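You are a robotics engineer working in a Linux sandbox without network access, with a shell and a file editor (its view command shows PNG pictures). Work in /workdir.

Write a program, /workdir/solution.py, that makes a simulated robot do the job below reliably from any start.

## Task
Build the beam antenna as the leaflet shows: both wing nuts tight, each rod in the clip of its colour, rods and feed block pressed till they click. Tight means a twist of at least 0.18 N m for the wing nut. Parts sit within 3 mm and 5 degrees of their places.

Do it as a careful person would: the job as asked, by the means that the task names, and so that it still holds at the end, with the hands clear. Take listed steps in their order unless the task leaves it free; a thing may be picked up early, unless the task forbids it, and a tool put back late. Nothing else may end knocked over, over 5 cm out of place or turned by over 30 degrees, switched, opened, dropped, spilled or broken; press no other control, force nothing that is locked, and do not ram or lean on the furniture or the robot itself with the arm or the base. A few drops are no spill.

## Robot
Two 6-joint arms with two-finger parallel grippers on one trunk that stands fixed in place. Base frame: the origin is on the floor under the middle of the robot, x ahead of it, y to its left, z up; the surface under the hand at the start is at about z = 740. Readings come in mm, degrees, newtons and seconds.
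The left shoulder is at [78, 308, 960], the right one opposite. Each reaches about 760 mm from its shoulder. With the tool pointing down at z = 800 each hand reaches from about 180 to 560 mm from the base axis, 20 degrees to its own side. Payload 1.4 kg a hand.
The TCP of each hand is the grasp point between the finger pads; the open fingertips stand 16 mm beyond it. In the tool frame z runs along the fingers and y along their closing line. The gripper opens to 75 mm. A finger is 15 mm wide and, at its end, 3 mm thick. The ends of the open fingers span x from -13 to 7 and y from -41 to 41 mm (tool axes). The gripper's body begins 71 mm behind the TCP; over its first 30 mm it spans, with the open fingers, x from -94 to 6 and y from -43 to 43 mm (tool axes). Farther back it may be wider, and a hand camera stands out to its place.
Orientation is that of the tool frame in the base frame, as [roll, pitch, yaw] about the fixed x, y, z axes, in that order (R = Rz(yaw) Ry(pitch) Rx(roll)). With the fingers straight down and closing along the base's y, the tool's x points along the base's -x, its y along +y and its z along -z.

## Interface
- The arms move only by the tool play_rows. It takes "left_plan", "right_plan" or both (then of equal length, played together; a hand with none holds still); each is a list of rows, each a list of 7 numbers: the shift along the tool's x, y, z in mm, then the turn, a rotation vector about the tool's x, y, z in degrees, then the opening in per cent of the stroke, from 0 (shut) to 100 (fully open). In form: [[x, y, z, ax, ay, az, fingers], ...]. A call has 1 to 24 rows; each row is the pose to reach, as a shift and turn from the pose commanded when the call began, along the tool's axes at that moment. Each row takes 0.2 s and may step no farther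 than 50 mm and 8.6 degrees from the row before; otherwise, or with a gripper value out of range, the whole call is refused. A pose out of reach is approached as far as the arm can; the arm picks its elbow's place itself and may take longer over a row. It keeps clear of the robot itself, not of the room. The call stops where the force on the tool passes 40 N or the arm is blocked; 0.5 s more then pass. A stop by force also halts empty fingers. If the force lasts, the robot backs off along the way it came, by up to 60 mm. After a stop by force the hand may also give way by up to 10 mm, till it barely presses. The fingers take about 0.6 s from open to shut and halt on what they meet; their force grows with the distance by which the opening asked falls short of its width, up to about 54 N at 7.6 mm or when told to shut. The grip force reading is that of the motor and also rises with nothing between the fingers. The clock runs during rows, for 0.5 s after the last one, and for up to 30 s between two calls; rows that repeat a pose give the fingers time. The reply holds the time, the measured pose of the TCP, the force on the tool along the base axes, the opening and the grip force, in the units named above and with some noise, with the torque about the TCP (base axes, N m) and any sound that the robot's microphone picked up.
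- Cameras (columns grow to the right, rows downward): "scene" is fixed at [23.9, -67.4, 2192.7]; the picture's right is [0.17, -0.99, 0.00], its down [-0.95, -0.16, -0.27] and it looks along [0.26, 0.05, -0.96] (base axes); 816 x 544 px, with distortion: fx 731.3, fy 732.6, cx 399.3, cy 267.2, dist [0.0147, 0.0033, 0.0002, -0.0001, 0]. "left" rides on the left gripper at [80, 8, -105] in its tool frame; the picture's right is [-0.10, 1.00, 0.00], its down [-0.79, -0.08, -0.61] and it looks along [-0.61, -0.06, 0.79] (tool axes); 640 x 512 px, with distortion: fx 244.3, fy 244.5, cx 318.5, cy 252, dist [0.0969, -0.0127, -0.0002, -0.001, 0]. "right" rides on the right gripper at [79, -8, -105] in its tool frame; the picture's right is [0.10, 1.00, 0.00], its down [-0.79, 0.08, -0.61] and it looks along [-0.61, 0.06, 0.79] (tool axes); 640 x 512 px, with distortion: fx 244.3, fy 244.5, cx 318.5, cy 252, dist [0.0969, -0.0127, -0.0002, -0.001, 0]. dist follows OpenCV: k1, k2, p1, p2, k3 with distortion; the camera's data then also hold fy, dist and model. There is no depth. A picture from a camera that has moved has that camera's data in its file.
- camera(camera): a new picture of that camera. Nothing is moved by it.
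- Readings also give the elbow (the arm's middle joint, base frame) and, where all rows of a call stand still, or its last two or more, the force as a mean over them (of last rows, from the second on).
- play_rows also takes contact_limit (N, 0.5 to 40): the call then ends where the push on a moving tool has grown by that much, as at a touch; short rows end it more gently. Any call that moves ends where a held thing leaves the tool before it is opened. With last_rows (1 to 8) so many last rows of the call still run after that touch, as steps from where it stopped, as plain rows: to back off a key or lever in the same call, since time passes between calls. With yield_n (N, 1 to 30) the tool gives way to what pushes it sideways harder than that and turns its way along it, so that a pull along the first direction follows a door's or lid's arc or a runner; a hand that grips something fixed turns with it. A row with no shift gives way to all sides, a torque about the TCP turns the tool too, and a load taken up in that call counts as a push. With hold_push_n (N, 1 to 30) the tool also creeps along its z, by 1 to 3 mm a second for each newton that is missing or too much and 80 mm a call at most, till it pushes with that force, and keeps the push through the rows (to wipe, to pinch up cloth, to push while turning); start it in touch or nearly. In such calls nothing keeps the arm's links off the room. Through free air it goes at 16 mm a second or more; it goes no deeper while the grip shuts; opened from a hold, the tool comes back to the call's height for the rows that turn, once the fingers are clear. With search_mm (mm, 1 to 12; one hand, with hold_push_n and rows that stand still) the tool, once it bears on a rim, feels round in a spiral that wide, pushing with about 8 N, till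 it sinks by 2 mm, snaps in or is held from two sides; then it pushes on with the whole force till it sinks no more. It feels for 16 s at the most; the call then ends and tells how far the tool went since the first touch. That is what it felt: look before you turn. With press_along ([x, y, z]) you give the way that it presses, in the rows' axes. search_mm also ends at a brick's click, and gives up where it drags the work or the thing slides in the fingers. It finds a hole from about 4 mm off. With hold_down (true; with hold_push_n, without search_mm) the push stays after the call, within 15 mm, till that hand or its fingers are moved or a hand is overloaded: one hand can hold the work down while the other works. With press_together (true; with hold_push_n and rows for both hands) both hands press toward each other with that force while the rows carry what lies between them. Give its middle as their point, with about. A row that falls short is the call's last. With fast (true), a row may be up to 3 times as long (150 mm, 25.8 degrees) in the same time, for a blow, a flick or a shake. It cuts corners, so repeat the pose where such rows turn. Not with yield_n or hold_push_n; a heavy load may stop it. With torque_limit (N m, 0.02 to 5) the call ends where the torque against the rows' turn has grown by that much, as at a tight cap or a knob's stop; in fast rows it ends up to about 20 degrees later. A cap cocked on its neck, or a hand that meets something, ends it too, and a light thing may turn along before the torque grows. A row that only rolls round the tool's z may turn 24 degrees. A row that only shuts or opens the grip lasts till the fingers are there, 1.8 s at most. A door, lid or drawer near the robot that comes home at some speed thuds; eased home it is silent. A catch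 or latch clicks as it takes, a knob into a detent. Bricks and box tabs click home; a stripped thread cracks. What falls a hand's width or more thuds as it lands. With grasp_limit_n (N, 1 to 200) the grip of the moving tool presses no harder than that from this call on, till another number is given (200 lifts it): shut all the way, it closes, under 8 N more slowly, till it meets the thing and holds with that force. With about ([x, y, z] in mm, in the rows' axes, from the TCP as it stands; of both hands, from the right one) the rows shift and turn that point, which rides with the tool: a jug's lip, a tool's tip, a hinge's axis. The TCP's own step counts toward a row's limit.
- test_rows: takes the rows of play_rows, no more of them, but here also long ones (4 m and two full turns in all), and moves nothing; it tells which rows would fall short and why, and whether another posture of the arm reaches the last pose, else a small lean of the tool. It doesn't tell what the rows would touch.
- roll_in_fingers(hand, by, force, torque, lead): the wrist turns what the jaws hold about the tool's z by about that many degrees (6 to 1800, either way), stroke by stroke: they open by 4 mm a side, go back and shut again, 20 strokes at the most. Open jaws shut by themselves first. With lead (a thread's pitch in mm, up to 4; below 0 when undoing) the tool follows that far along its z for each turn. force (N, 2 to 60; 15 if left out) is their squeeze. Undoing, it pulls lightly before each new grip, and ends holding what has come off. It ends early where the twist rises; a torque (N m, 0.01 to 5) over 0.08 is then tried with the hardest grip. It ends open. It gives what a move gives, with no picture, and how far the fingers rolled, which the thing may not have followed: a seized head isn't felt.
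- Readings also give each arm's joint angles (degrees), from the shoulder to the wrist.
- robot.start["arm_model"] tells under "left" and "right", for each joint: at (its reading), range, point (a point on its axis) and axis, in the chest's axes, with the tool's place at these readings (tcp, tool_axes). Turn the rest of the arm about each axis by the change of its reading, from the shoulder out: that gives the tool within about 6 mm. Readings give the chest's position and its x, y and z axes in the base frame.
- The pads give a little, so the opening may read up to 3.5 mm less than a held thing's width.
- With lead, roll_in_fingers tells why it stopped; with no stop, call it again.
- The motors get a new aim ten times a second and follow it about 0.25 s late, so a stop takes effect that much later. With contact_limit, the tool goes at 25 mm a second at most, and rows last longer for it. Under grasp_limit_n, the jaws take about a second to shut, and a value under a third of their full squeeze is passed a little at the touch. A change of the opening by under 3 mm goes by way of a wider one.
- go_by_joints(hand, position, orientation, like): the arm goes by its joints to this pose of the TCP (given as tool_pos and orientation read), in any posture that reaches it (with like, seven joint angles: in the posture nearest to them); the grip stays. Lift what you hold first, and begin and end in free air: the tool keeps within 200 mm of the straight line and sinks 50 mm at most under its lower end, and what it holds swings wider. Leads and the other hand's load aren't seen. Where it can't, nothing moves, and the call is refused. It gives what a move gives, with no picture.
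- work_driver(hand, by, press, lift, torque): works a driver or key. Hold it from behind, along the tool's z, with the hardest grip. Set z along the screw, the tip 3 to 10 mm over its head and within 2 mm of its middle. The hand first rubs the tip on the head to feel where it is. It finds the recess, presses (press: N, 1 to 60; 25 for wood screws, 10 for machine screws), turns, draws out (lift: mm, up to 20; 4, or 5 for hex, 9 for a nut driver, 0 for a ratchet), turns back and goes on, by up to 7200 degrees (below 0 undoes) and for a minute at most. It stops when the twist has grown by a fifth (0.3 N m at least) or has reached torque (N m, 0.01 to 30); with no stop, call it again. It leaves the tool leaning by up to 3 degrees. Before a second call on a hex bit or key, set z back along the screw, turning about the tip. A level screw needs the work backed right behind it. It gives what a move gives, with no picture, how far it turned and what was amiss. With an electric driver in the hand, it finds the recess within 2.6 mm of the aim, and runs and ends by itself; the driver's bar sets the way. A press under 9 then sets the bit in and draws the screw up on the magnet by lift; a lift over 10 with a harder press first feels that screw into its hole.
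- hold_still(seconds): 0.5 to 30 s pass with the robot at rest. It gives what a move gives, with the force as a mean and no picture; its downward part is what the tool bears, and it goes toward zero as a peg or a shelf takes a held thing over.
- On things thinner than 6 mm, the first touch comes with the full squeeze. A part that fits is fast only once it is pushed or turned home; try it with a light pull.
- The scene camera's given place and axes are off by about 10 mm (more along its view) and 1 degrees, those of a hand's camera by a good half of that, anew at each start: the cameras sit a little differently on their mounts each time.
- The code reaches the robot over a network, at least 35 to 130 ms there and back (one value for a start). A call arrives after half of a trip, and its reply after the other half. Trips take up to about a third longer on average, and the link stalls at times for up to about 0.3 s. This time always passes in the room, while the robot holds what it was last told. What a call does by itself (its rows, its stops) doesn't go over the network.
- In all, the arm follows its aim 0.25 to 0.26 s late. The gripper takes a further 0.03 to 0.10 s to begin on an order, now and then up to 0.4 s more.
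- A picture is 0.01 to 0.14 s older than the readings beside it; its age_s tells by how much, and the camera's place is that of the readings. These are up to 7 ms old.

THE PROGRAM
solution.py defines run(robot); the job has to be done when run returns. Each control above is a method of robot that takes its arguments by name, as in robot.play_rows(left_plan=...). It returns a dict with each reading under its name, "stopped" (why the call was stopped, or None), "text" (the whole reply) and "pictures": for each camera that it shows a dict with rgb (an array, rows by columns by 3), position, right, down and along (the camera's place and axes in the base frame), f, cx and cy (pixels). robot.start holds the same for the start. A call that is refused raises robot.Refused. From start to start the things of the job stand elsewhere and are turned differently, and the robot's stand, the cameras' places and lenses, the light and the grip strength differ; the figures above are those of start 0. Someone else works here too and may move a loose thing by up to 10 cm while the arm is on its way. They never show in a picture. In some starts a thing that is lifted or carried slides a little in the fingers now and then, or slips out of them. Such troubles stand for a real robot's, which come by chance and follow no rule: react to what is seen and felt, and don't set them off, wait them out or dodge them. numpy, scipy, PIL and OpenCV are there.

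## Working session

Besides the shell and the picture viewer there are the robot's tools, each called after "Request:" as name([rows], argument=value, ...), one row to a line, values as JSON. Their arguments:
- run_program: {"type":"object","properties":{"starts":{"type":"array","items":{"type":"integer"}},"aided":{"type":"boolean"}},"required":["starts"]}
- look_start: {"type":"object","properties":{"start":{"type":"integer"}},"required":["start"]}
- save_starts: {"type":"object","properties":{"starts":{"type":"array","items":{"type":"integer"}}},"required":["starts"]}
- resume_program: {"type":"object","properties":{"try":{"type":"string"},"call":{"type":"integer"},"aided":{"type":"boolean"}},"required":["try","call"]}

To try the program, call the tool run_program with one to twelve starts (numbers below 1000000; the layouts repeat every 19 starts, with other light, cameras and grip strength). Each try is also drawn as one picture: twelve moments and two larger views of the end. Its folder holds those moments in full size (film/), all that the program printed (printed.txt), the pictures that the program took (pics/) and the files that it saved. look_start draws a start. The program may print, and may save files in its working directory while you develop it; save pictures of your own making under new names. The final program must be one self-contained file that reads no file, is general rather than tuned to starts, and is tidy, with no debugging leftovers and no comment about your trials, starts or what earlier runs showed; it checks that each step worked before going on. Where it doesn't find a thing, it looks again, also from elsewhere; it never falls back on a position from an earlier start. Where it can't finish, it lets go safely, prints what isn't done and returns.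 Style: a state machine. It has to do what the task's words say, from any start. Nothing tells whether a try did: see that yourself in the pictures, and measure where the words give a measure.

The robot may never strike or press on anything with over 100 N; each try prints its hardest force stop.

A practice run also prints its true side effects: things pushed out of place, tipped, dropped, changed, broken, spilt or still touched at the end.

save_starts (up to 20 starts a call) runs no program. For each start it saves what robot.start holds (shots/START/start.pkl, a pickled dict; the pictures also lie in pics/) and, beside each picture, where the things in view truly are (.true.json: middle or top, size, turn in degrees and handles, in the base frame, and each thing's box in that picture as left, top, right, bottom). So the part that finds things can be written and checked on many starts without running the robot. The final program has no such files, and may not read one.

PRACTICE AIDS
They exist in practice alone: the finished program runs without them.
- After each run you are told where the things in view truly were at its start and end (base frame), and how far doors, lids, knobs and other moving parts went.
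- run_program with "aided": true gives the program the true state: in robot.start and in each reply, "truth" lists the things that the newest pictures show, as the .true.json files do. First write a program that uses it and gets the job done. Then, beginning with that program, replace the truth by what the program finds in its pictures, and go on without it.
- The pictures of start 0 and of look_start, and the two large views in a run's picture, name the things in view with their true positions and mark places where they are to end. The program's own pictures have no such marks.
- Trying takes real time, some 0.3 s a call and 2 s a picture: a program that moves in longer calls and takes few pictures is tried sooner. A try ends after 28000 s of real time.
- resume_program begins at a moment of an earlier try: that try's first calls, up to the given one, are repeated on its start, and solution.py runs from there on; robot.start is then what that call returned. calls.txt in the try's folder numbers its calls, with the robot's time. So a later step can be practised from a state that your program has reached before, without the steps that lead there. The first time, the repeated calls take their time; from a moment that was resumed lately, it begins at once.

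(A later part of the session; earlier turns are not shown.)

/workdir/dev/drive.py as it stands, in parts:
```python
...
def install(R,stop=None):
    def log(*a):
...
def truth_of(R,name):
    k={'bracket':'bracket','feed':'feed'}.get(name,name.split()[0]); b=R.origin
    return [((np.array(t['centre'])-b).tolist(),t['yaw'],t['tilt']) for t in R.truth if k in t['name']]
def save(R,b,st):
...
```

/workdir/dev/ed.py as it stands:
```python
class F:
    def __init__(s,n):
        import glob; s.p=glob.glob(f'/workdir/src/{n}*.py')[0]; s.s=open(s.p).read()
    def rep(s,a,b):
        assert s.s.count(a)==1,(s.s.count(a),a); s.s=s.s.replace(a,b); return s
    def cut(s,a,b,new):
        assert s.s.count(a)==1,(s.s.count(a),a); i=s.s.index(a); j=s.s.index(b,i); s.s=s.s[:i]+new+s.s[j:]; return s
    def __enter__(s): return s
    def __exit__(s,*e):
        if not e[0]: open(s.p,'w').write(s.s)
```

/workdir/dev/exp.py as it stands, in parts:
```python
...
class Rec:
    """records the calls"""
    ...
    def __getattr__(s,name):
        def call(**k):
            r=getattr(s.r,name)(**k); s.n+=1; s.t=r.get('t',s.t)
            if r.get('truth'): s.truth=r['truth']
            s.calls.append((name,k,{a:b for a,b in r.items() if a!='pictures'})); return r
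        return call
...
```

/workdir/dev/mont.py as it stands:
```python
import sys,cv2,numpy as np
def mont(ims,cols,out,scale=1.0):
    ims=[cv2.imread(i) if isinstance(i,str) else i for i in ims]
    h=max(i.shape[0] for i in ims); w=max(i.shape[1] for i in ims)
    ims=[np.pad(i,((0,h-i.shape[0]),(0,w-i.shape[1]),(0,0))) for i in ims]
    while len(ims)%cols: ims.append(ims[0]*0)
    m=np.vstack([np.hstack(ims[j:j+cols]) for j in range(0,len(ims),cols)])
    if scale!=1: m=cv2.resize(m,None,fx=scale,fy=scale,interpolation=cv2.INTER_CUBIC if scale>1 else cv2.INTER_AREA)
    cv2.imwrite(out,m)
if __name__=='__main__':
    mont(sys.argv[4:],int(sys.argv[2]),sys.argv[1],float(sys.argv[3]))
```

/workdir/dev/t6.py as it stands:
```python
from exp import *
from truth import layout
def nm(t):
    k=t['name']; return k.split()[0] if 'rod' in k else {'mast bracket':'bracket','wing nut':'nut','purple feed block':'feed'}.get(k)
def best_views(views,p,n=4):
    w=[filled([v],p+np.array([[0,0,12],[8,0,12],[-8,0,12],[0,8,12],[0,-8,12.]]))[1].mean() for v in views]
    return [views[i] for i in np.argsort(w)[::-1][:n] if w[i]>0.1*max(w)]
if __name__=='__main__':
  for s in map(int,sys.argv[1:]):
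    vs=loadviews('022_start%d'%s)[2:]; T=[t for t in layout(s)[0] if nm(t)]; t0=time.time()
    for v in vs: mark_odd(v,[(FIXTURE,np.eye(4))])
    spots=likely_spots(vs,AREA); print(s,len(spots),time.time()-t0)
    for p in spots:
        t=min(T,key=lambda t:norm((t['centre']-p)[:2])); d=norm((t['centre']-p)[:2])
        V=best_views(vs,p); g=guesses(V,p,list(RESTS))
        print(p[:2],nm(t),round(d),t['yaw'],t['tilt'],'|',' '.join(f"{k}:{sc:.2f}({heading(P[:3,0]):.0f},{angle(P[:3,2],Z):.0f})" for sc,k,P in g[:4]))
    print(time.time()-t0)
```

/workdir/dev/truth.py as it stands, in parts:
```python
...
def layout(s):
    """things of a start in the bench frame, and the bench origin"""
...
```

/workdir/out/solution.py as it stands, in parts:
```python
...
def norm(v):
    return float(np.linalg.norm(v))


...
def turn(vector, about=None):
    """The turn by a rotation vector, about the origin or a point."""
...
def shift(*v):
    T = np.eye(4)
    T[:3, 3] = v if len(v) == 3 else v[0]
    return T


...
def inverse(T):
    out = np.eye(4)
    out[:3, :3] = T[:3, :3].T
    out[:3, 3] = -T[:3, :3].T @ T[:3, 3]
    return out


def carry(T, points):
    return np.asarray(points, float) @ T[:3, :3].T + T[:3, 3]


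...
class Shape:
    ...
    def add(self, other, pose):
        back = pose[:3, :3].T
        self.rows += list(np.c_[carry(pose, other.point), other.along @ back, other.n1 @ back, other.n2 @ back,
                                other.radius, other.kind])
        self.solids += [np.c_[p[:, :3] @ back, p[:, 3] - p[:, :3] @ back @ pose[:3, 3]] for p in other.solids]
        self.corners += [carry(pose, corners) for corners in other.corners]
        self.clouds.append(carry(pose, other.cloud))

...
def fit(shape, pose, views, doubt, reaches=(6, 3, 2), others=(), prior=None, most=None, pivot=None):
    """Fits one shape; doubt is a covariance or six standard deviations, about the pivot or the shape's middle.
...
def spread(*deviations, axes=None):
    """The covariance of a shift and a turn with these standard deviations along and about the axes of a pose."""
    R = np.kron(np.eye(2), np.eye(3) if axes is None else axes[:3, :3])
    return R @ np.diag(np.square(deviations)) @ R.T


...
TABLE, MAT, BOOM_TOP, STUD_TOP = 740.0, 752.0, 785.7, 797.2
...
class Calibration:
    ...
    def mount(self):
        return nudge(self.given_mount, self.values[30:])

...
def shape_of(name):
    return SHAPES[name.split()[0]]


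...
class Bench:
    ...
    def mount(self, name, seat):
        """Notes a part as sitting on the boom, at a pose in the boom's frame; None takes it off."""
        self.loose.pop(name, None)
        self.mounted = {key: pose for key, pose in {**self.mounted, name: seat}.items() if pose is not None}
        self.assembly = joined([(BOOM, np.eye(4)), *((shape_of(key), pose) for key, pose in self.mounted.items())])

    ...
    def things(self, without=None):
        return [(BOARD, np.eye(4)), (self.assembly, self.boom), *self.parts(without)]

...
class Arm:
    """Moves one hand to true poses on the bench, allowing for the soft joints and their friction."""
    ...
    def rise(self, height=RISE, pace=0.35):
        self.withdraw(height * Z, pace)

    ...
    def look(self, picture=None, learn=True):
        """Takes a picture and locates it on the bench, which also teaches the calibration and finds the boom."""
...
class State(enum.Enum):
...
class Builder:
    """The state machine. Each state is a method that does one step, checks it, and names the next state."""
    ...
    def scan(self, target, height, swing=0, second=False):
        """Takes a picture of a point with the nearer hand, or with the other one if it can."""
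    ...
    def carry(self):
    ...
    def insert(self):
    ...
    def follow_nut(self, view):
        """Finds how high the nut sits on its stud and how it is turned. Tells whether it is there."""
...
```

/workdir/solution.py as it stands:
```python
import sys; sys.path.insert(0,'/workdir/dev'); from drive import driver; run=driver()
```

View /workdir/runs/030_start59/pics/815_right.png

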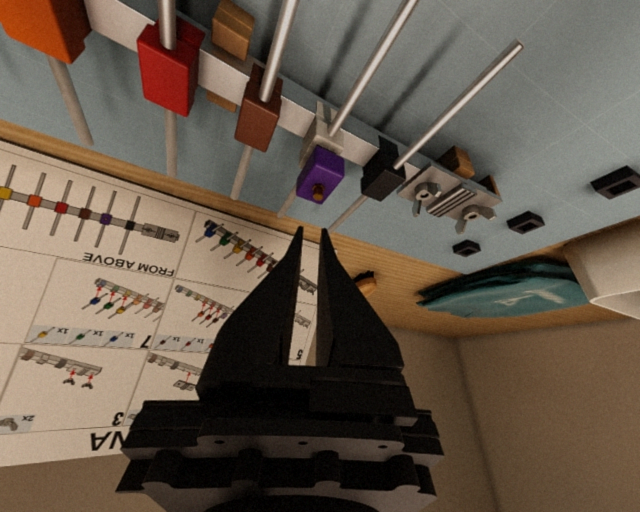

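```bash
cd /workdir && for s in 64 65; do echo "--- $s"; grep -E " wring | turned .* True|  nut [0-9.]+ |== CHOOSE" runs/030_start$s/log.txt | grep -B1 -A2 -E "wring|True" | cut -c1-150; done; echo; grep -v " look " runs/030_start67/log.txt | grep -E -A3 "== START_NUT" | cut -c1-150 | head -50
```

```text
--- 64
[207 460.9]    nut 0.66 789.71 [-0.44 -0.04 -0.11 -0.01  0.02 -0.31]
[211 470.1]    wring 0.3 [ 1.12  0.25  0.13  0.   -0.11  2.91] [ 1.  -1.2 -1.4]
[212 471.3]    wring 0.36 [ 0.97  0.15  0.17 -0.35 -0.25  3.61] [ 0.9 -1.  -0.3]
[213 472.5]    wring 0.46 [ 0.91  0.07  0.23 -0.45 -0.4   3.99] [ 1.4 -1.9 -0.2]
[213 472.5]    turned 151.26 True None [ 1.4 -1.9 -0.2] [-0.06  0.07  0.46]
[216 475.7]    nut 0.69 789.88 [-0.59 -0.55  0.61  0.    0.03 -0.31]
[216 475.7] == CHOOSE  cpu 95
--
[347 750.1]    nut 0.61 790.53 [-0.06 -0.09  0.04 -0.03 -0.03 -0.01]
[351 759.8]    wring 0.23 [ 0.7  -0.12  0.01  0.04 -0.06  2.43] [ 0.4 -0.4 -0.2]
[352 761.0]    wring 0.27 [ 1.03  1.43  0.16 -0.4   0.03  2.69] [ 1.9 -1.7  0.5]
[353 762.2]    wring 0.34 [ 0.59 -0.26  0.27 -0.22 -0.05  2.94] [ 1.8  0.1 -0.3]
[354 763.4]    wring 0.31 [ 0.44  0.11  0.22 -0.21 -0.2   2.97] [1.3 0.3 0.2]
[355 764.6]    wring 0.24 [ 0.86 -0.11  0.3  -0.1  -0.44  2.8 ] [ 0.5 -0.3  0.2]
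[361 776.2]    nut 0.62 790.03 [-0.07 -0.04  0.02  0.03  0.03 16.53]
[365 782.6]    wring 0.27 [-0.04  0.35 -0.04 -0.08  0.25  2.82] [-2.7 -0.8  0.3]
[366 783.8]    wring 0.31 [-0.07  0.33 -0.02 -0.09  0.22  3.22] [-1.1 -0.3 -0.1]
[367 785.0]    wring 0.28 [-0.59  0.48  0.06 -0.19  0.1   2.71] [-0.8 -0.3  0.4]
[368 786.3]    wring 0.39 [-0.48  0.59  0.04 -0.38  0.15  3.61] [-1.8  0.  -0.3]
[369 787.5]    wring 0.46 [-0.05  0.61  0.13 -0.53  0.35  4.12] [-2.1  0.   0.5]
[369 787.5]    turned 27.86 True None [-2.1  0.   0.5] [-0.02  0.02  0.46]
[372 790.7]    nut 0.63 790.0 [ 0.04  0.02  0.05  0.04  0.02 19.44]
[372 790.7] == CHOOSE  cpu 104
--- 65
[203 422.6]    nut 0.68 789.57 [-0.2  -0.01 -0.05  0.06 -0.04  5.48]
[207 428.2]    wring 0.07 [-0.07  0.64  0.27  0.04 -0.32  2.08] [-1.8  0.1 -0.5]
[208 429.4]    wring 0.1 [-0.08  0.43  0.31 -0.09  0.    2.07] [-2.9  0.5 -0.5]
[209 430.6]    wring 0.12 [ 0.01  0.54  0.31 -0.15 -0.29  2.58] [-2.5 -0.8  0.6]
[210 431.8]    wring 0.14 [ 0.25  0.4   0.3  -0.08 -0.03  2.37] [-1.6  1.2  0.9]
[211 433.0]    wring 0.26 [ 0.1   0.36  0.26 -0.1  -0.09  2.78] [-2.8  3.4  1.3]
[212 434.2]    wring 0.18 [ 0.24  0.02  0.33 -0.21 -0.15  2.68] [-0.6 -0.9  1.1]
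[213 435.4]    wring 0.13 [ 0.29 -0.12  0.38 -0.24  0.04  2.79] [-2.1  0.1 -0.2]
[214 436.6]    wring 0.21 [ 0.04 -0.27  0.4  -0.18 -0.16  3.29] [-1.5  0.3 -0.2]
[215 437.8]    wring 0.34 [ 0.89 -0.2   0.59 -0.19 -0.04  3.79] [-1.9  0.6 -0.4]
[220 446.4]    nut 0.73 789.52 [-0.55  0.17  0.11 -0.03 -0.08 10.4 ]
[226 454.7]    wring 0.59 [-0.04  0.38  0.48  0.02 -0.04  4.27] [-2.2 -1.2  0.1]
[226 454.7]    turned 2.5 True None [-2.2 -1.2  0.1] [-0.03  0.02  0.59]
[229 457.9]    nut 0.72 789.61 [-0.42  0.05  0.1   0.   -0.02  2.68]
[229 457.9] == CHOOSE  cpu 60
--
[351 720.6]    nut 0.65 790.43 [-0.06 -0.14 -0.03 -0.03 -0.09  0.36]
[355 732.3]    wring 0.13 [-0.19 -0.09  0.16 -0.03  0.03  2.4 ] [ 0.1 -0.9  0.5]
[356 733.5]    wring 0.14 [ 0.66  1.03  0.28 -0.11  0.11  2.37] [-0.9  0.3 -0.2]
[357 734.7]    wring 0.16 [-0.11  0.8  -0.07  0.03  0.21  2.23] [ 0.6 -0.2 -1.7]
[358 735.9]    wring 0.26 [-0.43  0.5   0.06  0.07  0.15  3.08] [ 1.4 -1.5 -1.6]
[359 737.1]    wring 0.38 [-0.49  0.43  0.12 -0.12  0.13  3.53] [ 0.8 -0.8  2.7]
[360 738.3]    wring 0.4 [-0.63  0.25  0.13 -0.11  0.38  3.1 ] [-3.5  0.5 -1.2]
[366 749.9]    nut 0.62 789.97 [-0.02 -0.07  0.08  0.05 -0.03 14.46]
[370 756.1]    wring 0.31 [ 0.08  0.24  0.12 -0.13  0.11  2.95] [ 0.7 -1.2  1.2]
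[371 757.3]    wring 0.32 [-0.16 -0.01  0.41 -0.36  0.14  2.9 ] [ 0.9 -0.9  1.5]
[372 758.5]    wring 0.29 [ 0.15 -0.01  0.35 -0.41  0.21  2.77] [-0.8  1.2  0.6]
[373 759.7]    wring 0.23 [ 0.11 -0.01  0.25 -0.45  0.31  2.74] [0.9 1.  0.5]
[374 760.9]    wring 0.33 [-0.14  0.13 -0.12 -0.49  0.39  3.29] [ 1.  -0.3 -1.5]
[375 762.1]    wring 0.89 [-0.15  0.01  0.14 -1.03  0.74  6.5 ] [0.  0.9 1.5]
[375 762.1]    turned 32.22 True None [0.  0.9 1.5] [-0.36 -0.07  0.89]
[378 765.4]    nut 0.51 789.84 [ 0.04  0.4  -0.04 -0.09 -0.11 19.57]
[378 765.4] == CHOOSE  cpu 67

[88 172.7] == START_NUT nut 1 cpu 46
[89 172.7]    load 0.71 0.73 30.8 [-0.08 -0.07  0.07 -0.24 -0.09 -0.  ] [-0.22 -0.09  0.35 -0.01  0.38  0.08]
[91 174.8]    load 0.68 0.68 30.8 [-0.01  0.06  0.07 -0.11 -0.17  0.5 ] [-0.25 -0.    0.37 -0.22 -0.96  0.2 ]
[93 176.9]    tap 1 [ 0.79 -0.13  0.  ] [-0.  0.] [-1.62  0.65 -0.67 -0.1   0.02  0.05] [-1.4  0.8  4.1] False
[93 176.9] == START_NUT nut 1 cpu 47
[95 178.8]    load 0.66 0.67 30.8 [-0.03  0.07  0.04 -0.29 -0.17  0.1 ] [-0.17 -0.    0.24 -0.1  -0.54  0.03]
[97 180.9]    tap 2 [ 1.68 -0.49 -0.03] [ 0. -0.] [ 1.61 -1.09 -0.26 -0.1  -0.02  0.05] [-1.3  1.2  4.3] False
[97 180.9] == START_NUT nut 1 cpu 47
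[99 182.6]    load 0.68 0.68 30.8 [-0.02  0.03  0.05 -0.19 -0.3  -0.07] [-0.19  0.01  0.2  -0.08 -1.13  0.  ]
[101 184.9]    tap 3 [ 0.79  0.11 -0.05] [0. 0.] [-1.66  1.22 -0.7   0.08 -0.39 -0.09] [-0.9  1.5  5.2] False
[101 184.9] == START_NUT nut 1 cpu 48
[103 186.8]    load 0.66 0.67 30.8 [-0.04  0.15 -0.02 -0.44 -0.15  0.25] [-0.07  0.06 -0.02 -0.17 -0.52  0.12]
[105 189.1]    tap 4 [ 1.7  -0.56 -0.  ] [-0.59 -0.1 ] [ 1.33 -1.11 -0.23 -0.08 -0.17  0.29] [-0.6 -0.1  4.2] False
[105 189.1] == START_NUT nut 1 cpu 48
[107 190.8]    load 0.67 0.68 30.8 [-0.03 -0.07  0.04  0.   -0.17 -0.28] [-0.16 -0.07  0.18  0.05 -0.59 -0.13]
[109 193.0]    tap 5 [ 0.65 -0.01 -0.16] [ 0.68 -0.43] [ 3.19 -0.55 -0.34 -0.16 -0.28 -0.11] [-0.6 -0.2  4.7] False
[109 193.0] == START_NUT nut 1 cpu 48
[111 194.7]    load 0.68 0.68 30.8 [ 0.04 -0.11 -0.05  0.34 -0.1  -0.15] [ 0.24 -0.04 -0.43  0.19 -0.3  -0.13]
[113 197.0]    tap 6 [-0.73  0.06 -0.1 ] [-0.26  0.97] [-1.36  1.34 -0.67 -0.07 -0.52  0.44] [-0.4  1.4  6.6] False
[113 197.0] == START_NUT nut 1 cpu 49
[115 198.7]    load 0.66 0.66 30.8 [-0.06  0.02 -0.01 -0.31 -0.14 -0.14] [-0.09 -0.01 -0.02 -0.1  -0.34  0.04]
[117 200.9]    tap 7 [-0.13 -0.14 -0.35] [-0.55 -1.07] [-1.44  0.97 -0.76  0.09 -1.16 -0.17] [-0.6  0.6  5.1] False
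[118 203.2]    started 80 [-1.37  0.56 -0.77 -0.15  0.16  0.57] [-2.2  0.7  1.5] [-0.17 -0.03  0.03]
--
[330 590.6] == START_NUT nut 2 cpu 65
[331 590.6]    load 0.68 0.71 30.8 [ 0.02  0.   -0.04  0.03  0.04  0.02] [ 1.43  0.17 -2.32 -0.01 -0.34 -0.07]
[333 592.9]    load 0.74 0.76 30.8 [ 0.01 -0.02 -0.04  0.08 -0.    0.12] [ 1.16  0.12 -1.98  0.04 -0.58  0.02]
[335 594.8]    tap 1 [ 0.76 -0.25  0.  ] [-0.  0.] [-0.62  0.41 -0.61 -0.06  0.23 -0.13] [-0.5 -0.7  2.9] False
```

```bash
cd /workdir && for f in runs/02[3-9]_*/log.txt runs/030_*/log.txt; do if grep -qE "held thing left|slipped out" $f; then echo "--- $f"; grep -v " look " $f | awk '/==/{st=$4" "$5" "$6} /held thing left|slipped out/{print $1,$2,st,"|",substr($0,index($0,"TROUBLE")+8,48); w=1; next} w&&/LOST/{print "      ",$0} w&&/seen/{print "      ",$0; if(++n>=2){w=0;n=0}} w&&/== PICK/{w=0;n=0}' | cut -c1-140 | head -12; fi; done
```

```text
--- runs/024_start3/log.txt
[44 104.1] CARRY bracket cpu | the left arm stopped: stopped in row 10 (left ha
       [46 107.5]    LOST bracket [  1.32 189.77 836.71]
       [51 114.5]    seen bracket 0.72 0.21 [-44.69  98.92 757.59] 0.15
--- runs/024_start5/log.txt
[909 1426.8] PUT_DOWN yellow cpu | the right arm stopped: stopped in row 2 (right h
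       [911 1430.4]    LOST yellow [ 172.89 -284.25  780.45]
       [916 1440.1]    seen yellow 0.66 0.2 [ 173.4  -293.23  751.04] 88.63
[977 1540.8] CARRY yellow cpu | the right arm stopped: stopped in row 1 (right h
       [979 1544.1]    LOST yellow [ 153.98 -310.64  786.09]
       [984 1550.6]    seen yellow 0.63 0.16 [ 179.24 -296.9   755.67] 168.21
--- runs/026_start40/log.txt
[236 477.5] SEEK cpu 88 | the right arm stopped: stopped in row 7 (right h
       [241 484.2]    seen nut 1 0.62 0.09 [-132.84  114.93  762.48] 0.59
--- runs/026_start43/log.txt
[42 100.4] PICK bracket cpu | the left arm stopped: stopped in row 6 (left han
       [44 104.0]    LOST bracket [-153.14   80.73  801.45]
       [49 112.8]    seen bracket 0.72 0.22 [-157.43   84.25  757.17] 0.73
--- runs/029_start54/log.txt
[73 146.8] CARRY bracket cpu | the left arm stopped: stopped in row 9 (left han
       [75 150.0]    LOST bracket [-92.44  33.63 836.36]
       [81 164.2]    seen bracket 0.7 0.22 [-163.54  -35.12  756.42] 170.17
[839 1453.8] CARRY red cpu | the right arm stopped: stopped in row 8 (right h
       [839 1453.8]    LOST red [  46.2  -231.41  861.22]
       [844 1461.2]    seen red 0.63 0.21 [  28.89 -299.58  762.79] 5.11
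--- runs/029_start57/log.txt
[42 113.0] CARRY bracket cpu | the left arm stopped: stopped in row 1 (left han
       [44 116.3]    LOST bracket [-109.38  -30.22  797.54]
       [50 129.8]    seen bracket 0.76 0.24 [-110.55  -30.74  757.34] 0.43
--- runs/030_start66/log.txt
[612 1084.3] CARRY blue cpu | the right arm stopped: stopped in row 1 (right h
       [614 1087.6]    LOST blue [  55.84 -153.81  803.69]
       [619 1096.0]    seen blue 0.62 0.2 [  56.32 -147.85  763.94] 6.36
--- runs/030_start67/log.txt
[613 1098.0] CARRY brown cpu | the left arm stopped: stopped in row 10 (left ha
       [613 1098.0]    LOST brown [-89.21  55.51 882.08]
       [618 1105.3]    seen brown 0.69 0.11 [-89.23 -67.15 763.34] 179.2
```

```bash
cd /workdir && cat src/c_views.py && sed -n 1,155p src/b_shapes.py | grep -n -A12 -E "def (done|hides|contains|within|thinned|joined)" | head -120; cat dev/exp.py dev/truth.py
```

```text
# ---------------------------------------------------------------------------- pictures


def grown(mask, by):
    return cv2.dilate(mask.astype(np.uint8), np.ones((2 * by + 1,) * 2, np.uint8)) > 0


class View:
    """One picture with its lens and the best known pose of its camera."""

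    def __init__(self, picture):
        self.rgb = np.ascontiguousarray(picture["rgb"], np.uint8)
        self.lens = np.array([[picture["f"], 0, picture["cx"]],
                              [0, picture.get("fy", picture["f"]), picture["cy"]], [0, 0, 1]])
        self.dist = np.array(picture.get("dist", [0] * 5), float)
        self.pose = frame(picture["right"], picture["along"], picture["position"])
        self.blind = np.zeros(self.rgb.shape[:2], bool)
        self.tones, self.odd = cv2.GaussianBlur(self.rgb, (0, 0), 0.6), None

    def pixels(self, points):
        local = (points - self.pose[:3, 3]) @ self.pose[:3, :3]
        depth = np.maximum(local[..., 2], 1e-3)
        x, y = local[..., 0] / depth, local[..., 1] / depth
        k1, k2, p1, p2, k3 = self.dist
        r2 = np.minimum(x * x + y * y, 3.0)
        scale = 1 + r2 * (k1 + r2 * (k2 + r2 * k3))
        u = x * scale + p2 * r2 + 2 * x * np.clip(p1 * y + p2 * x, -0.01, 0.01)
        v = y * scale + p1 * r2 + 2 * y * np.clip(p1 * y + p2 * x, -0.01, 0.01)
        return np.clip(np.stack([u, v], -1) * self.lens[[0, 1], [0, 1]] + self.lens[:2, 2], -9000, 9000)

    def rays(self, pixels):
        flat = cv2.undistortPoints(np.array(pixels, float).reshape(-1, 1, 2), self.lens, self.dist)[:, 0]
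        return unit(np.c_[flat, np.ones(len(flat))]) @ self.pose[:3, :3].T

    def on_level(self, pixels, z):
        rays = self.rays(pixels)
        return self.pose[:3, 3] + rays * ((z - self.pose[2, 3]) / np.minimum(rays[:, 2:], -1e-3))

    def shows(self, pixels, margin=3):
        high, wide = self.blind.shape
        u, v = np.rint(pixels).astype(int).T
        inside = (u >= margin) & (u < wide - margin) & (v >= margin) & (v < high - margin)
        return inside & ~self.blind[v.clip(0, high - 1), u.clip(0, wide - 1)]

    def sample(self, image, pixels):
        grid = pixels.astype(np.float32).reshape(len(pixels), -1, 2)
        values = cv2.remap(image, grid, None, cv2.INTER_LINEAR, borderMode=cv2.BORDER_REPLICATE)
        return values.reshape(*pixels.shape[:-1], -1).astype(np.float32)

    def covered(self, things, margin):
        """The pixels that these shapes cover, the mat aside."""
        mask = np.zeros(self.blind.shape, np.uint8)
        for shape, pose in things:
            for corners in shape.corners:
                points = carry(pose, corners)
                if np.ptp(corners, axis=0).prod() < 2e6 and (points[:, 2] < self.pose[2, 3]).any():
                    cv2.fillConvexPoly(mask, cv2.convexHull(np.rint(self.pixels(points)).astype(np.int32)), 1)
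        return grown(mask, margin)

    def visible(self, shape, pose, others=(), most=None):
        """The indices of a shape's edge samples that this picture should show."""
        eye = carry(inverse(pose), self.pose[:3, 3])
        local, facing = shape.outline(eye)
        points = carry(pose, local)
        index = np.flatnonzero(facing & self.shows(self.pixels(points)))
        if most and len(index) > most:
            nearness = np.cumsum(1 / np.linalg.norm(local[index] - eye, axis=1) ** 2)
            index = index[np.unique(np.searchsorted(nearness, np.linspace(0, nearness[-1], most, endpoint=False)))]
        for other, place in ((shape, pose), *others):
            if len(index):
                back = inverse(place)
                index = index[~other.hides(carry(back, self.pose[:3, 3]), carry(back, points[index]))]
        return index

    def edges(self, shape, pose, index, reach):
        """Looks across these edge samples for steps in the picture.

        Gives their points, the pixels that each moves across its edge per mm, and the offsets and
        strengths of the steps nearby.
        """
        points = carry(pose, shape.outline(carry(inverse(pose), self.pose[:3, 3]))[0][index])
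        pixel = self.pixels(points)
        slopes = (self.pixels(points[:, None] + 0.1 * np.eye(3)) - pixel[:, None]) / 0.1
        along = unit(np.einsum("nk,nki->ni", shape.along[index] @ pose[:3, :3].T, slopes))
        across = along[:, ::-1] * [1, -1]
        steps = np.arange(-reach - 1, reach + 1.1, 0.5)
        grid = (pixel[:, None, None] + steps[:, None, None] * across[:, None, None]
                + np.array([-1.0, 0, 1])[:, None] * along[:, None, None])
        profile = self.sample(self.tones, grid).mean(2)
        change = profile[:, 2:] - profile[:, :-2]
        grey = change.mean(2)
        size = np.sqrt(grey ** 2 + 3 * ((change - grey[..., None]) ** 2).sum(2))
        before, middle, after = size[:, :-2], size[:, 1:-1], size[:, 2:]
        peak = (middle >= before) & (middle > after)
        offset = steps[2:-2] + 0.25 * (after - before) / np.maximum(2 * middle - before - after, 1e-6)
        contrast = middle / (profile[:, 2:-2].mean(2) + 30)
        strength = np.where(peak, contrast ** 3 / (contrast ** 3 + 0.055 ** 3), 0)
        best = np.argsort(-strength * np.exp(-0.5 * (steps[2:-2] / reach) ** 2), axis=1)[:, :4]
        pick = lambda a: np.take_along_axis(a, best, 1)
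        return points, np.einsum("nki,ni->nk", slopes, across), pick(offset).clip(-99, 99), pick(strength)


def exposure(shape, pose, eye, others):
    """The share of a shape's surface that none of the other things hides from the eye."""
    points = carry(pose, thinned(shape.cloud, 5))
    hidden = [other.hides(carry(inverse(place), eye), carry(inverse(place), points)) for other, place in others]
    return 1 - np.any(hidden, axis=0).mean()


def match(offsets, strengths, expected, width):
    """The step that each edge sample most likely belongs to, and how far that can be trusted."""
    likely = strengths * np.exp(-0.5 * ((offsets - expected[:, None]) / width) ** 2)
    total = likely.sum(1)
    return (likely * offsets).sum(1) / (total + 1e-9), total / (total + 0.25)


def best_start(J, offsets, strengths, mean, covariance):
    """The likely step that brings most edge samples onto steps in the pictures, by a random search."""
    random, root = np.random.default_rng(0), np.linalg.cholesky(covariance)
    tried, slopes = np.zeros((1, len(mean))), (J @ root).astype(np.float32)
    offsets, strengths = (offsets - (J @ mean)[:, None]).astype(np.float32), strengths.astype(np.float32)
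    for scatter, count, width in ((1, 300, 1.6), (0.4, 160, 1.2), (0.15, 100, 0.9)):
        tried = tried[np.arange(count) % len(tried)] + scatter * random.standard_normal((count, len(mean)))
        expected = tried.astype(np.float32) @ slopes.T
        score = np.max([strength / (1 + ((offset - expected) / width) ** 4)
                        for offset, strength in zip(offsets.T, strengths.T)], axis=0).mean(1)
        tried = tried[np.argsort(0.002 * (tried ** 2).sum(1) - score)[:8]]
    return mean + root @ tried[0]


def fit_together(shapes, poses, priors, views, covariance, pivot, reaches, others, most):
    """Moves shapes till their edges lie on those of the pictures.

    The covariance tells how far off the prior poses may be, each by a shift and a turn about the pivot.
    Gives the poses, for each shape how well each edge sample was found, and the information matrix of the match.
    """
    stiffness, count = np.linalg.inv(covariance), len(shapes)
    levers = [shift(carry(inverse(prior), pivot)) for prior in priors]
    for reach in reaches:
        rows = []
        for k, (shape, pose) in enumerate(zip(shapes, poses)):
            rest = [*others, *(item for j, item in enumerate(zip(shapes, poses)) if j != k)]
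            for view in views:
                if len(index := view.visible(shape, pose, rest, most)):
                    points, slopes, offsets, strengths = view.edges(shape, pose, index, reach)
                    J = np.zeros((len(index), count, 6))
                    J[:, k] = np.c_[slopes, np.radians(cross(points - (pose @ levers[k])[:3, 3], slopes))]
                    rows.append((J.reshape(len(index), -1), offsets, strengths, np.full(len(index), k)))
        if sum(len(row[0]) for row in rows) < 8:
            return poses, [np.zeros(1)] * count, np.zeros_like(stiffness)
        J, offsets, strengths, owner = (np.concatenate(column) for column in zip(*rows))
        away = np.concatenate([difference(pose @ lever, prior @ lever)
                               for pose, prior, lever in zip(poses, priors, levers)])
        step, widest = np.zeros(6 * count), reach / 2
        if count == 1 and reach == reaches[0] >= 10:
            step, widest = best_start(J, offsets, strengths, -away, covariance), 1.5
        for width in np.geomspace(widest, max(0.6, 0.4 * widest), 6):
            target, trust = match(offsets, strengths, J @ step, width)
            weight = trust / (1 + width ** 2)
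            information = J.T @ (J * weight[:, None])
            step = np.linalg.solve(information + stiffness, J.T @ (weight * target) - stiffness @ away)
        poses = [nudge(pose @ lever, part) @ inverse(lever)
                 for pose, lever, part in zip(poses, levers, step.reshape(-1, 6))]
    found = (strengths * np.exp(-0.5 * ((offsets - (J @ step)[:, None]) / 0.8) ** 2)).max(1)
    return poses, [found[owner == k] for k in range(count)], information


def fit(shape, pose, views, doubt, reaches=(6, 3, 2), others=(), prior=None, most=None, pivot=None):
    """Fits one shape; doubt is a covariance or six standard deviations, about the pivot or the shape's middle.

    Gives the pose, the share of its edges that were found, and the information matrix.
    """
    prior = pose if prior is None else prior
    pivot = carry(prior, shape.middle) if pivot is None else pivot
    covariance = doubt if np.ndim(doubt) == 2 else np.diag(np.square(doubt))
    poses, found, information = fit_together([shape], [pose], [prior], views, covariance, pivot, reaches, others, most)
    return poses[0], float(found[0].sum() / (len(found[0]) + 10)), information


def lever_matrix(offset):
    """Takes a small shift and turn about one point to the same move about a point at this offset from it."""
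    M = np.eye(6)
    M[:3, 3:] = np.radians(cross(np.eye(3), offset)).T
    return M


def spread(*deviations, axes=None):
    """The covariance of a shift and a turn with these standard deviations along and about the axes of a pose."""
    R = np.kron(np.eye(2), np.eye(3) if axes is None else axes[:3, :3])
    return R @ np.diag(np.square(deviations)) @ R.T


def refine(shape, pose, view, doubt, others=(), start=None):
    """Improves a pose by one more picture, whose edges count for less than if their errors were independent.

    Gives the pose, the share of edges found, and the doubt that remains about the shape's middle.
    """
    lever = lever_matrix(carry(pose, shape.middle) - view.pose[:3, 3])
    doubt = doubt + lever @ view.doubt @ lever.T
    pose, found, information = fit(shape, pose if start is None else start, [view], doubt / 6, (5, 3, 2), others, pose, 260)
    return pose, found, np.linalg.inv(np.linalg.inv(doubt) + information / 6)


def search(shape, pose, view, doubt, others=(), starts=1):
    """The best of some fits that begin at a pose and at random round it, and the share of edges found."""
    steps = np.random.default_rng(0).multivariate_normal(np.zeros(6), doubt, starts) * (np.arange(starts) > 0)[:, None]
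    middle = shift(shape.middle)
    return max((fit(shape, nudge(pose @ middle, step) @ inverse(middle), [view], doubt, (12, 6, 3, 2), others, pose, 200)[:2]
                for step in steps), key=lambda result: result[1])
102:    def done(self):
103-        rows = np.array(self.rows)
104-        self.point, self.along, self.n1, self.n2 = (rows[:, i:i + 3] for i in (0, 3, 6, 9))
105-        self.radius, self.kind = rows[:, 12], rows[:, 13]
106-        self.planes = np.vstack(self.solids)
107-        self.first = np.cumsum([0] + [len(s) for s in self.solids[:-1]])
108-        self.hull, self.cloud = np.vstack(self.corners), np.vstack([np.zeros((0, 3)), *self.clouds])
109-        self.middle = (self.hull.min(0) + self.hull.max(0)) / 2
110-        return self
111-
112:    def within(self, k):
113-        """Which surface points belong to this one of the solids."""
114-        return (self.cloud @ self.solids[k][:, :3].T + self.solids[k][:, 3]).max(1) < 0.5
115-
116:    def contains(self, points, depth=1.0):
117-        """Which points lie well inside this shape."""
118-        heights = points @ self.planes[:, :3].T + self.planes[:, 3]
119-        return (np.maximum.reduceat(heights, self.first, axis=1) < -depth).any(1)
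120-
121-    def outline(self, eye):
122-        """Where the edge samples show from the eye, and which of them make an edge in its picture."""
123-        sight = self.point - eye
124-        front1, front2 = (sight * self.n1).sum(1) < 0, (sight * self.n2).sum(1) < 0
125-        aside, out = unit(cross(self.along, sight)), unit(self.n1 + self.n2)
126-        curved = self.kind >= ROUND_LEFT
127-        side = np.where(curved, np.where(self.kind == ROUND_LEFT, 1, -1), np.sign((aside * out).sum(1)))
128-        rim = curved | (front1 != front2)
--
132:    def hides(self, eye, points, depth=0.35):
133-        """Which points lie behind or inside this shape, seen from the eye."""
134-        normals = self.planes[:, :3].astype(np.float32)
135-        start = (normals @ eye + self.planes[:, 3] + depth).astype(np.float32)
136-        rate = (points - eye).astype(np.float32) @ normals.T
137-        rate[np.abs(rate) < 1e-6] = 1e-6
138-        meet = -start / rate
139-        enter = np.maximum.reduceat(np.where(rate < 0, meet, 0), self.first, axis=1)
140-        leave = np.minimum.reduceat(np.where(rate > 0, meet, 1), self.first, axis=1)
141-        return (enter < leave).any(1)
142-
143-
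144:def thinned(points, spacing):
145-    """The means of the points in each cell of a grid."""
146-    cells = np.unique(np.floor(points / spacing).astype(int), axis=0, return_inverse=True)[1].ravel()
147-    return np.column_stack([np.bincount(cells, column) for column in points.T]) / np.bincount(cells)[:, None]
148-
149-
150:def joined(items):
151-    """One shape made of several, each with its pose."""
152-    whole = Shape()
153-    for shape, pose in items:
154-        whole.add(shape, pose)
155-    return whole.done()
"""harness for experiments"""
from load import *
import traceback
class Rec:
    """records the calls"""
    def __init__(s,robot): s.r=robot; s.start=robot.start; s.Refused=robot.Refused; s.n=0; s.f=open('log.txt','w'); s.calls=[]; s.truth=robot.start.get('truth'); s.t=0
    def __getattr__(s,name):
        def call(**k):
            r=getattr(s.r,name)(**k); s.n+=1; s.t=r.get('t',s.t)
            if r.get('truth'): s.truth=r['truth']
            s.calls.append((name,k,{a:b for a,b in r.items() if a!='pictures'})); return r
        return call
    def log(s,*a): print(f'[{s.n} {s.t}]',*a,file=s.f,flush=True)
    def save(s): pickle.dump(s.calls,open('calls.pkl','wb'))
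def down(p,yaw=0,tilt=0,side=0): return shift(p)@turn(yaw*Z)@turn(-tilt*Y)@turn(side*X)@np.diag([-1.,1,-1,1])
def pack(v):
    return dict(png=cv2.imencode('.png',v.rgb)[1],lens=v.lens,dist=v.dist,pose=v.pose,blind=np.packbits(v.blind),**{k:getattr(v,k) for k in('found','tool','surprise','note','doubt') if hasattr(v,k)})
def unpack(d):
    v=View.__new__(View); v.__dict__.update(d); v.rgb=cv2.imdecode(d['png'],1); v.blind=np.unpackbits(d['blind']).reshape(v.rgb.shape[:2])>0; v.tones=cv2.GaussianBlur(v.rgb,(0,0),.6); v.odd=None; return v
def loadviews(run):
    out=[]
    with open(f'/workdir/runs/{run}/views.pkl','rb') as f:
        while True:
            try: out.append(unpack(pickle.load(f)))
            except EOFError: return out
def keep(v,note=None):
    v.note=note
    with open('views.pkl','ab') as f: pickle.dump(pack(v),f)
    return v
def wrapper(f):
    def run(robot):
        R=Rec(robot)
        try: f(R)
        except Exception: R.log(traceback.format_exc()); print(traceback.format_exc()[-600:])
        R.save(); print('cpu',round(time.process_time()),'t',R.t)
    return run
def checkpoint(R,name,arms,**more):
    rob={h:a.robot for h,a in arms.items()}
    for a in arms.values(): a.robot=None; a.reply={k:v for k,v in a.reply.items() if k!='pictures'}
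    pickle.dump((R.n,arms,more),open(f'/workdir/dev/cp_{name}.pkl','wb')); print('checkpoint',name,R.n)
    for h,a in arms.items(): a.robot=rob[h]
def restore(R,name):
    n,arms,more=pickle.load(open(f'/workdir/dev/cp_{name}.pkl','rb')); R.n=n
    for a in arms.values(): a.robot=R
    return arms,more
def things(R):
    """bench poses (upright parts) from the truth"""
    T={}
    for t in R.start['truth']: T.setdefault(t['name'],[]).append(t)
    b=np.array(T['antenna boom'][0]['centre'])*[1,1,0]; out={}
    for k,L in T.items():
        n=k.split()[0] if 'rod' in k else {'mast bracket':'bracket','wing nut':'nut','purple feed block':'feed'}.get(k)
        for i,t in enumerate(L):
            if n: out[n+(str(i) if n=='nut' else '')]=shift(np.array(t['centre'])-b)@turn(t['yaw']*Z)@shift(0,0,-t['size'][2]/2)
    return out,b
def tell(R,name,b):
    return [((np.array(t['centre'])-b).tolist(),t['yaw'],t['tilt']) for t in R.truth if name in t['name']]
def said(r): return {k:v for k,v in r.items() if not k.startswith(('left_','right_','chest','truth','text','pictures','left joints','right joints'))}
def grasp(c,closing,tilt,depth):
    """tool pose in the part frame"""
    y=np.array(closing,float); T=frame(cross(y,-Z),-Z,c)
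    return T@turn(tilt*Y*-1)@shift(0,0,depth-16)
def lifted(a,goal,lift=12,pace=.8,**k):
    q=a.solve(goal)[0]; s=np.linspace(0,1,30)[1:,None]
    a.travel(a.joints+(q-a.joints)*(s*s*(3-2*s))+np.sin(np.pi*s)*[0,-lift,lift/3,0,0,0],pace,**k)
def pick(R,a,shape,P,G,width,others=()):
    lifted(a,P@G@shift(0,0,-45),opening=width+18,rest=2)
    v=keep(a.look(),'pre'); P2,f,_=fit(shape,P,[v],[4,4,.5,1,1,5],(10,6,3,2)); R.log('seen',round(f,2),difference(P2,P)); P=P2
    a.slide(P@G,.35); off=a.settle(P@G,1.,3,height=1.2); R.log('at',off)
    a.grip(0,4); R.log('grip',a.opening,a.reply[a.side+'_finger_force'],a.force)
    H=inverse(a.pose)@P; H=shift(0,-carry(H,G[:3,3]+G[:3,2]*16)[1],0)@H
    a.slide(shift(0,0,45)@a.pose,.4,rest=2)
    return inhand(R,a,shape,H)[0]
def inhand(R,a,shape,H,note='held',scene=FIXTURE):
    v=a.look(scene,held=(shape,H)); blind=v.blind; hide_hand(v,v.tool,a.opening,1)
    pose=v.pose; v.pose=a.calibration.mount
    H2,f,I=fit(shape,H,[v],[2,.5,1.5,1,4,1.5],(6,4,2,2)); v.pose=pose; R.log('in hand',round(f,2),difference(H2@shift(shape.middle),H@shift(shape.middle)),'fixture',round(v.found,2),v.surprise)
    keep(v,(note,H2)); return H2,v
def boomfit(R,v,B,others,shape=BOOM):
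    B2,f,I=fit(shape,B,[v],[1,1.5,.3,.1,.3,.2],(4,2,2),others,pivot=v.tool[:3,3]); R.log('boom',round(f,2),carry(B2,v.tool[:3,3])-v.tool[:3,3]); return B2
import glob,json,numpy as np
def layout(s):
    """things of a start in the bench frame, and the bench origin"""
    T={}
    for k in (s%19,s%19+19):
        for f in glob.glob(f'/workdir/shots/{k}/pics/*.true.json'):
            for t in json.load(open(f))['things']:
                if not any(u['name']==t['name'] and np.abs(np.subtract(u['centre'],t['centre'])).max()<15 for u in T.values()): T[len(T)]=t
    T=list(T.values()); b=np.array([t for t in T if t['name']=='antenna boom'][0]['centre'])*[1,1,0]
    return [dict(t,centre=np.array(t['centre'])-b) for t in T],b
```

```bash
cd /workdir && python - <<'EOF'
import json,glob
f=glob.glob('/workdir/shots/10/pics/*scene.true.json')[0]
d=json.load(open(f)); print(d.keys())
for t in d['things'][:4]: print(t)
EOF
cat dev/load.py; cat dev/t8.py | head -40; cat dev/show.py
```

```text
dict_keys(['time_s', 'things'])
{'name': 'mast bracket', 'centre': [371.0, -109.0, 758.0], 'size': [84.0, 36.0, 12.0], 'yaw': 4.0, 'tilt': 0, 'foot_top_z': [752.0, 764.0], 'box': [419, 293, 452, 319]}
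{'name': 'black antenna rod', 'centre': [552.0, 261.0, 764.0], 'size': [20.0, 176.0, 24.0], 'yaw': 9.0, 'tilt': 0, 'foot_top_z': [752.0, 776.0], 'box': [377, 182, 406, 201]}
{'name': 'white antenna rod', 'centre': [639.0, -366.0, 750.0], 'size': [20.0, 164.0, 32.0], 'yaw': -160.0, 'tilt': 90, 'foot_top_z': [740.0, 760.0], 'box': [554, 302, 618, 331]}
{'name': 'brown antenna rod', 'centre': [291.0, 365.0, 762.0], 'size': [20.0, 154.0, 24.0], 'yaw': 21.0, 'tilt': 90, 'foot_top_z': [752.0, 772.0], 'box': [279, 208, 325, 228]}
import os
os.environ.setdefault('OPENBLAS_NUM_THREADS','1')
import glob as _g, pickle, json, time, sys
LOG=[None]
def note(*a):
    if LOG[0]: LOG[0](*[round(float(x),2) if isinstance(x,(float,np.floating)) else x for x in a])
for _f in sorted(_g.glob('/workdir/src/*.py')): exec(compile(open(_f).read(),_f,'exec'))
np.set_printoptions(precision=2,suppress=True,linewidth=170)
from mont import mont
def draw(view,items,scale=2,crop=None,others=(),gain=1.0):
    im=cv2.cvtColor(view.rgb,cv2.COLOR_RGB2BGR)
    if gain!=1: im=(255*(im/255.)**(1/gain)).astype(np.uint8)
    x0,y0,x1,y1=crop or (0,0,im.shape[1],im.shape[0])
    im=cv2.warpAffine(im,np.array([[scale,0,-x0*scale+(scale-1)/2],[0,scale,-y0*scale+(scale-1)/2]],float),(int((x1-x0)*scale),int((y1-y0)*scale)),flags=cv2.INTER_CUBIC)
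    for k,(s,T) in enumerate(items):
        i=view.visible(s,T,[o for o in list(items)+list(others) if o[1] is not T])
        P=carry(T,s.outline(carry(inverse(T),view.pose[:3,3]))[0][i])
        for u,v in (view.pixels(P)-[x0,y0]+.5)*scale-.5:
            cv2.circle(im,(int(u*8),int(v*8)),7,[(255,0,255),(0,255,0),(0,255,255),(0,0,255),(255,255,0)][k%5],-1,cv2.LINE_AA,3)
    return im
def around(view,p,r=50):
    u,v=view.pixels(np.array([p],float))[0]; return (int(u)-r,int(v)-r,int(u)+r,int(v)+r)
def logviews(run):
    log=pickle.load(open(f'/workdir/runs/{run}/log.pkl','rb')); out=[]; last=None
    for n,r in log:
        if n=='pic':
            for c,p in r['pictures'].items():
                v=View(p); v.hand=c; v.reading=last; v.given=v.pose.copy(); out.append(v)
        elif 'left_tool_pos' in r: last=r
    return out
from t6 import *
NAMES=['bracket','nut 1','nut 2','feed',*CLIPS]
for s in map(int,sys.argv[1:]):
    vs=loadviews('022_start%d'%s)[2:]; T=[t for t in layout(s)[0] if nm(t)]; t0=time.time()
    for v in vs: v.odd=None
    bench=pickle.load(open(f'cp_survey{s}.pkl','rb'))[2]['bench']
    found,left=find_parts(vs,NAMES,bench); out=[]
    for n in NAMES:
        r=found.get(n)
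        if r is None: out.append(n+':MISS'); continue
        d,t=min(((norm(carry(r.pose,shape_of(n).middle)-t['centre']),t['tilt']) for t in T if nm(t)==r.name))
        if not r.sure or d>1.7 or abs(t-angle(r.pose[:3,2],Z))>4: out.append(f"{n}:{r.score:.2f}/{r.margin:.2f} d{d:.1f} t{t:.0f}/{angle(r.pose[:3,2],Z):.0f}")
    print(s,round(time.time()-t0),len(left),' | '.join(out),flush=True)
"""show.py RUN n1 n2 ..: crops round the hand of the views at these calls"""
from exp import *
run=sys.argv[1]; a=[x for x in sys.argv[2:] if not x.startswith('-')]; full='-f' in sys.argv; bare='-b' in sys.argv; want=list(map(int,a)); ims=[]
R=[int(x[2:]) for x in sys.argv if x.startswith('-r')]; R=R[0] if R else 60
with open(f'/workdir/runs/{run}/views.pkl','rb') as f:
    while True:
        try: d=pickle.load(f)
        except EOFError: break
        N=d['note']
        if N['n'] in want:
            v=unpack(d); items=[(shape_of(N['load'][0]),v.tool@N['load'][1])] if N['load'] else [(shape_of(N['name']),N['loose'][N['name']])] if N['name'] in N['loose'] else []
            im=draw(v,[] if bare else items,1 if full else 200/R,None if full else around(v,carry(v.tool,(0,0,25)),R),gain=1.3)
            cv2.putText(im,str(N['n']),(4,16),0,.6,(0,0,255),2); ims.append(im)
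        if N['n']>max(want): break
c=min(len(ims),2 if full else 4); ims+=[ims[0]*0]*(-len(ims)%c)
cv2.imwrite('/workdir/v/s.png',np.vstack([np.hstack(ims[i:i+c]) for i in range(0,len(ims),c)]))
```

```bash
cd /workdir && cat > /tmp/e9.py <<'EOF'
import sys; sys.path.insert(0,'/workdir/dev')
from ed import F
with F('i_job') as f:
    f.rep("        if max(found, score) < 0.3 and arm.opening < max(1.5, self.plan.width - 4):","        if arm.opening < 0.7 or max(found, score) < 0.3 and arm.opening < max(1.5, self.plan.width - 4):")
EOF
python /tmp/e9.py; cat > dev/stress.py <<'EOF'
"""stress test: lets parts fall on purpose while they are carried; skips the tightening; needs aided for the truth"""
import drive, exp
from drive import *
def stress(chance=.7,low=.1,skip=True):
    def run(robot):
        s=int(os.getcwd().split('start')[-1]); rng=np.random.default_rng(s); S=dict(armed=None,cut=None,done=set(),truth={},missed=collections.Counter())
        class R2(Rec):
            def play_rows(R,**k):
                call=Rec.__getattr__(R,'play_rows')
                if S['cut'] is None: return call(**k)
                key=[a for a in k if a.endswith('_plan')][0]; rows=np.array(k[key]); n=min(int(S['cut']*(len(rows)-2)),len(rows)-3); S['cut']=None
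                rows=rows[:n+3]; rows[n:,6]=min(100,(R.builder.arm.opening+22)/.75); r=call(**{key:rows.tolist()})
                if not r['stopped']: r=call(**{key:[[0]*7]*3})
                R.log('   DROP',R.builder.name,'row',n); r=dict(r); r['stopped']='test drop'; return r
            def camera(R,**k):
                r=Rec.__getattr__(R,'camera')(**k); return r
        R=R2(robot); install(R); from truth import layout
        R.origin=layout(s)[1]
        travel,carry_,survey,tighten=Arm.travel,Builder.carry,Builder.survey,Builder.tighten
        def t(self,path,pace=.8,opening=None,rest=1):
            if S['armed'] is not None and pace==.85 and self.load: S['cut'],S['armed']=S['armed'],None
            travel(self,path,pace,opening,rest)
        def c(self):
            if self.name not in S['done']:
                S['done'].add(self.name)
                if rng.random()<chance: S['armed']=rng.uniform(low,1.05)
            try: return carry_(self)
            finally: S['armed']=None
        def sv(self):
            miss=[n for n in self.todo if n not in self.bench.loose]
            if not self.counts['survey'] or not miss: return survey(self)
            n=miss[0]; S['missed'][n]+=1; R.log('   MISSED',n,truth_of(R,n)); R.events.append(f'{R.n}:MISSED {n}')
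            if S['missed'][n]%2: self.counts['survey']=1; return survey(self)
            k=n.split()[0]; T=[t for _,_,r in R.calls[::-1] for t in r.get('truth',[]) if k in t['name']]
            known=[carry(P,shape_of(m).middle) for m,P in [*self.bench.loose.items(),*((m,self.bench.boom@P) for m,P in self.bench.mounted.items())]]
            T=[t for t in T[:6] if min([99]+[norm(np.array(t['centre'])-R.origin-p) for p in known])>5] or T
            t=T[0]; p=np.array(t['centre'])-R.origin; R.log('   HELP',n,p,t['yaw'],t['tilt'],t['foot_top_z']); R.events.append(f'{R.n}:HELP {n}')
            if p[2]<730: raise StopIteration
            vs=[v for sw in(0,50,-50) if (v:=self.scan(np.array([*p[:2],MAT]),880,sw))]; sh=shape_of(n); best=[]
            for i in range(700):
                P=shift(p)@turn(rng.uniform(0,360)*Z)@turn(t['tilt']*Y)@turn(rng.uniform(0,360)*Z)@shift(-sh.middle)
                while abs(np.ptp(carry(P,sh.cloud)[:,2])-np.ptp(t['foot_top_z']))>8 and rng.random()>.01: P=shift(p)@turn(rng.uniform(0,360)*Z)@turn(t['tilt']*Y)@turn(rng.uniform(0,360)*Z)@shift(-sh.middle)
                best.append(fit(sh,P,vs[:2],[.7,.7,.7,5,5,5],(8,3),self.bench.things(),most=90)[:2])
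            P,f=max(best,key=lambda r:r[1]); R.log('   HELPED',f,P.ravel().round(3).tolist())
            self.bench.loose[n],self.doubts[n]=P,spread(1.2,1.2,.8,2.5,2.5,2); self.hints.pop(n,None); self.counts['survey']=1; self.counts['seek',n]=0
            return State.CHOOSE
        def ti(self):
            self.arm.rise(); self.follow_nut(self.arm.look()); self.bench.mount(self.name,inverse(self.bench.boom)@self.bench.loose[self.name]); self.threading=None
            return State.CHOOSE
        Arm.travel,Builder.carry,Builder.survey=t,c,sv
        if skip: Builder.tighten=ti
        try:
            b=R.builder=Builder(R); b.counts['trouble']=-12; b.run()
        except StopIteration: print('stopped')
        except Exception: R.log(traceback.format_exc()); print(traceback.format_exc()[-400:])
        R.save(); print('cpu',round(time.process_time()),'MB',resource.getrusage(0).ru_maxrss//1024,*[e for e in R.events if 'test drop' not in e and ':L ' not in e][:8],sep=' ')
    return run
EOF
echo "import sys; sys.path.insert(0,'/workdir/dev'); from stress import stress; run=stress()" > solution.py; python -c "import solution"
```

```text
(no output)
```

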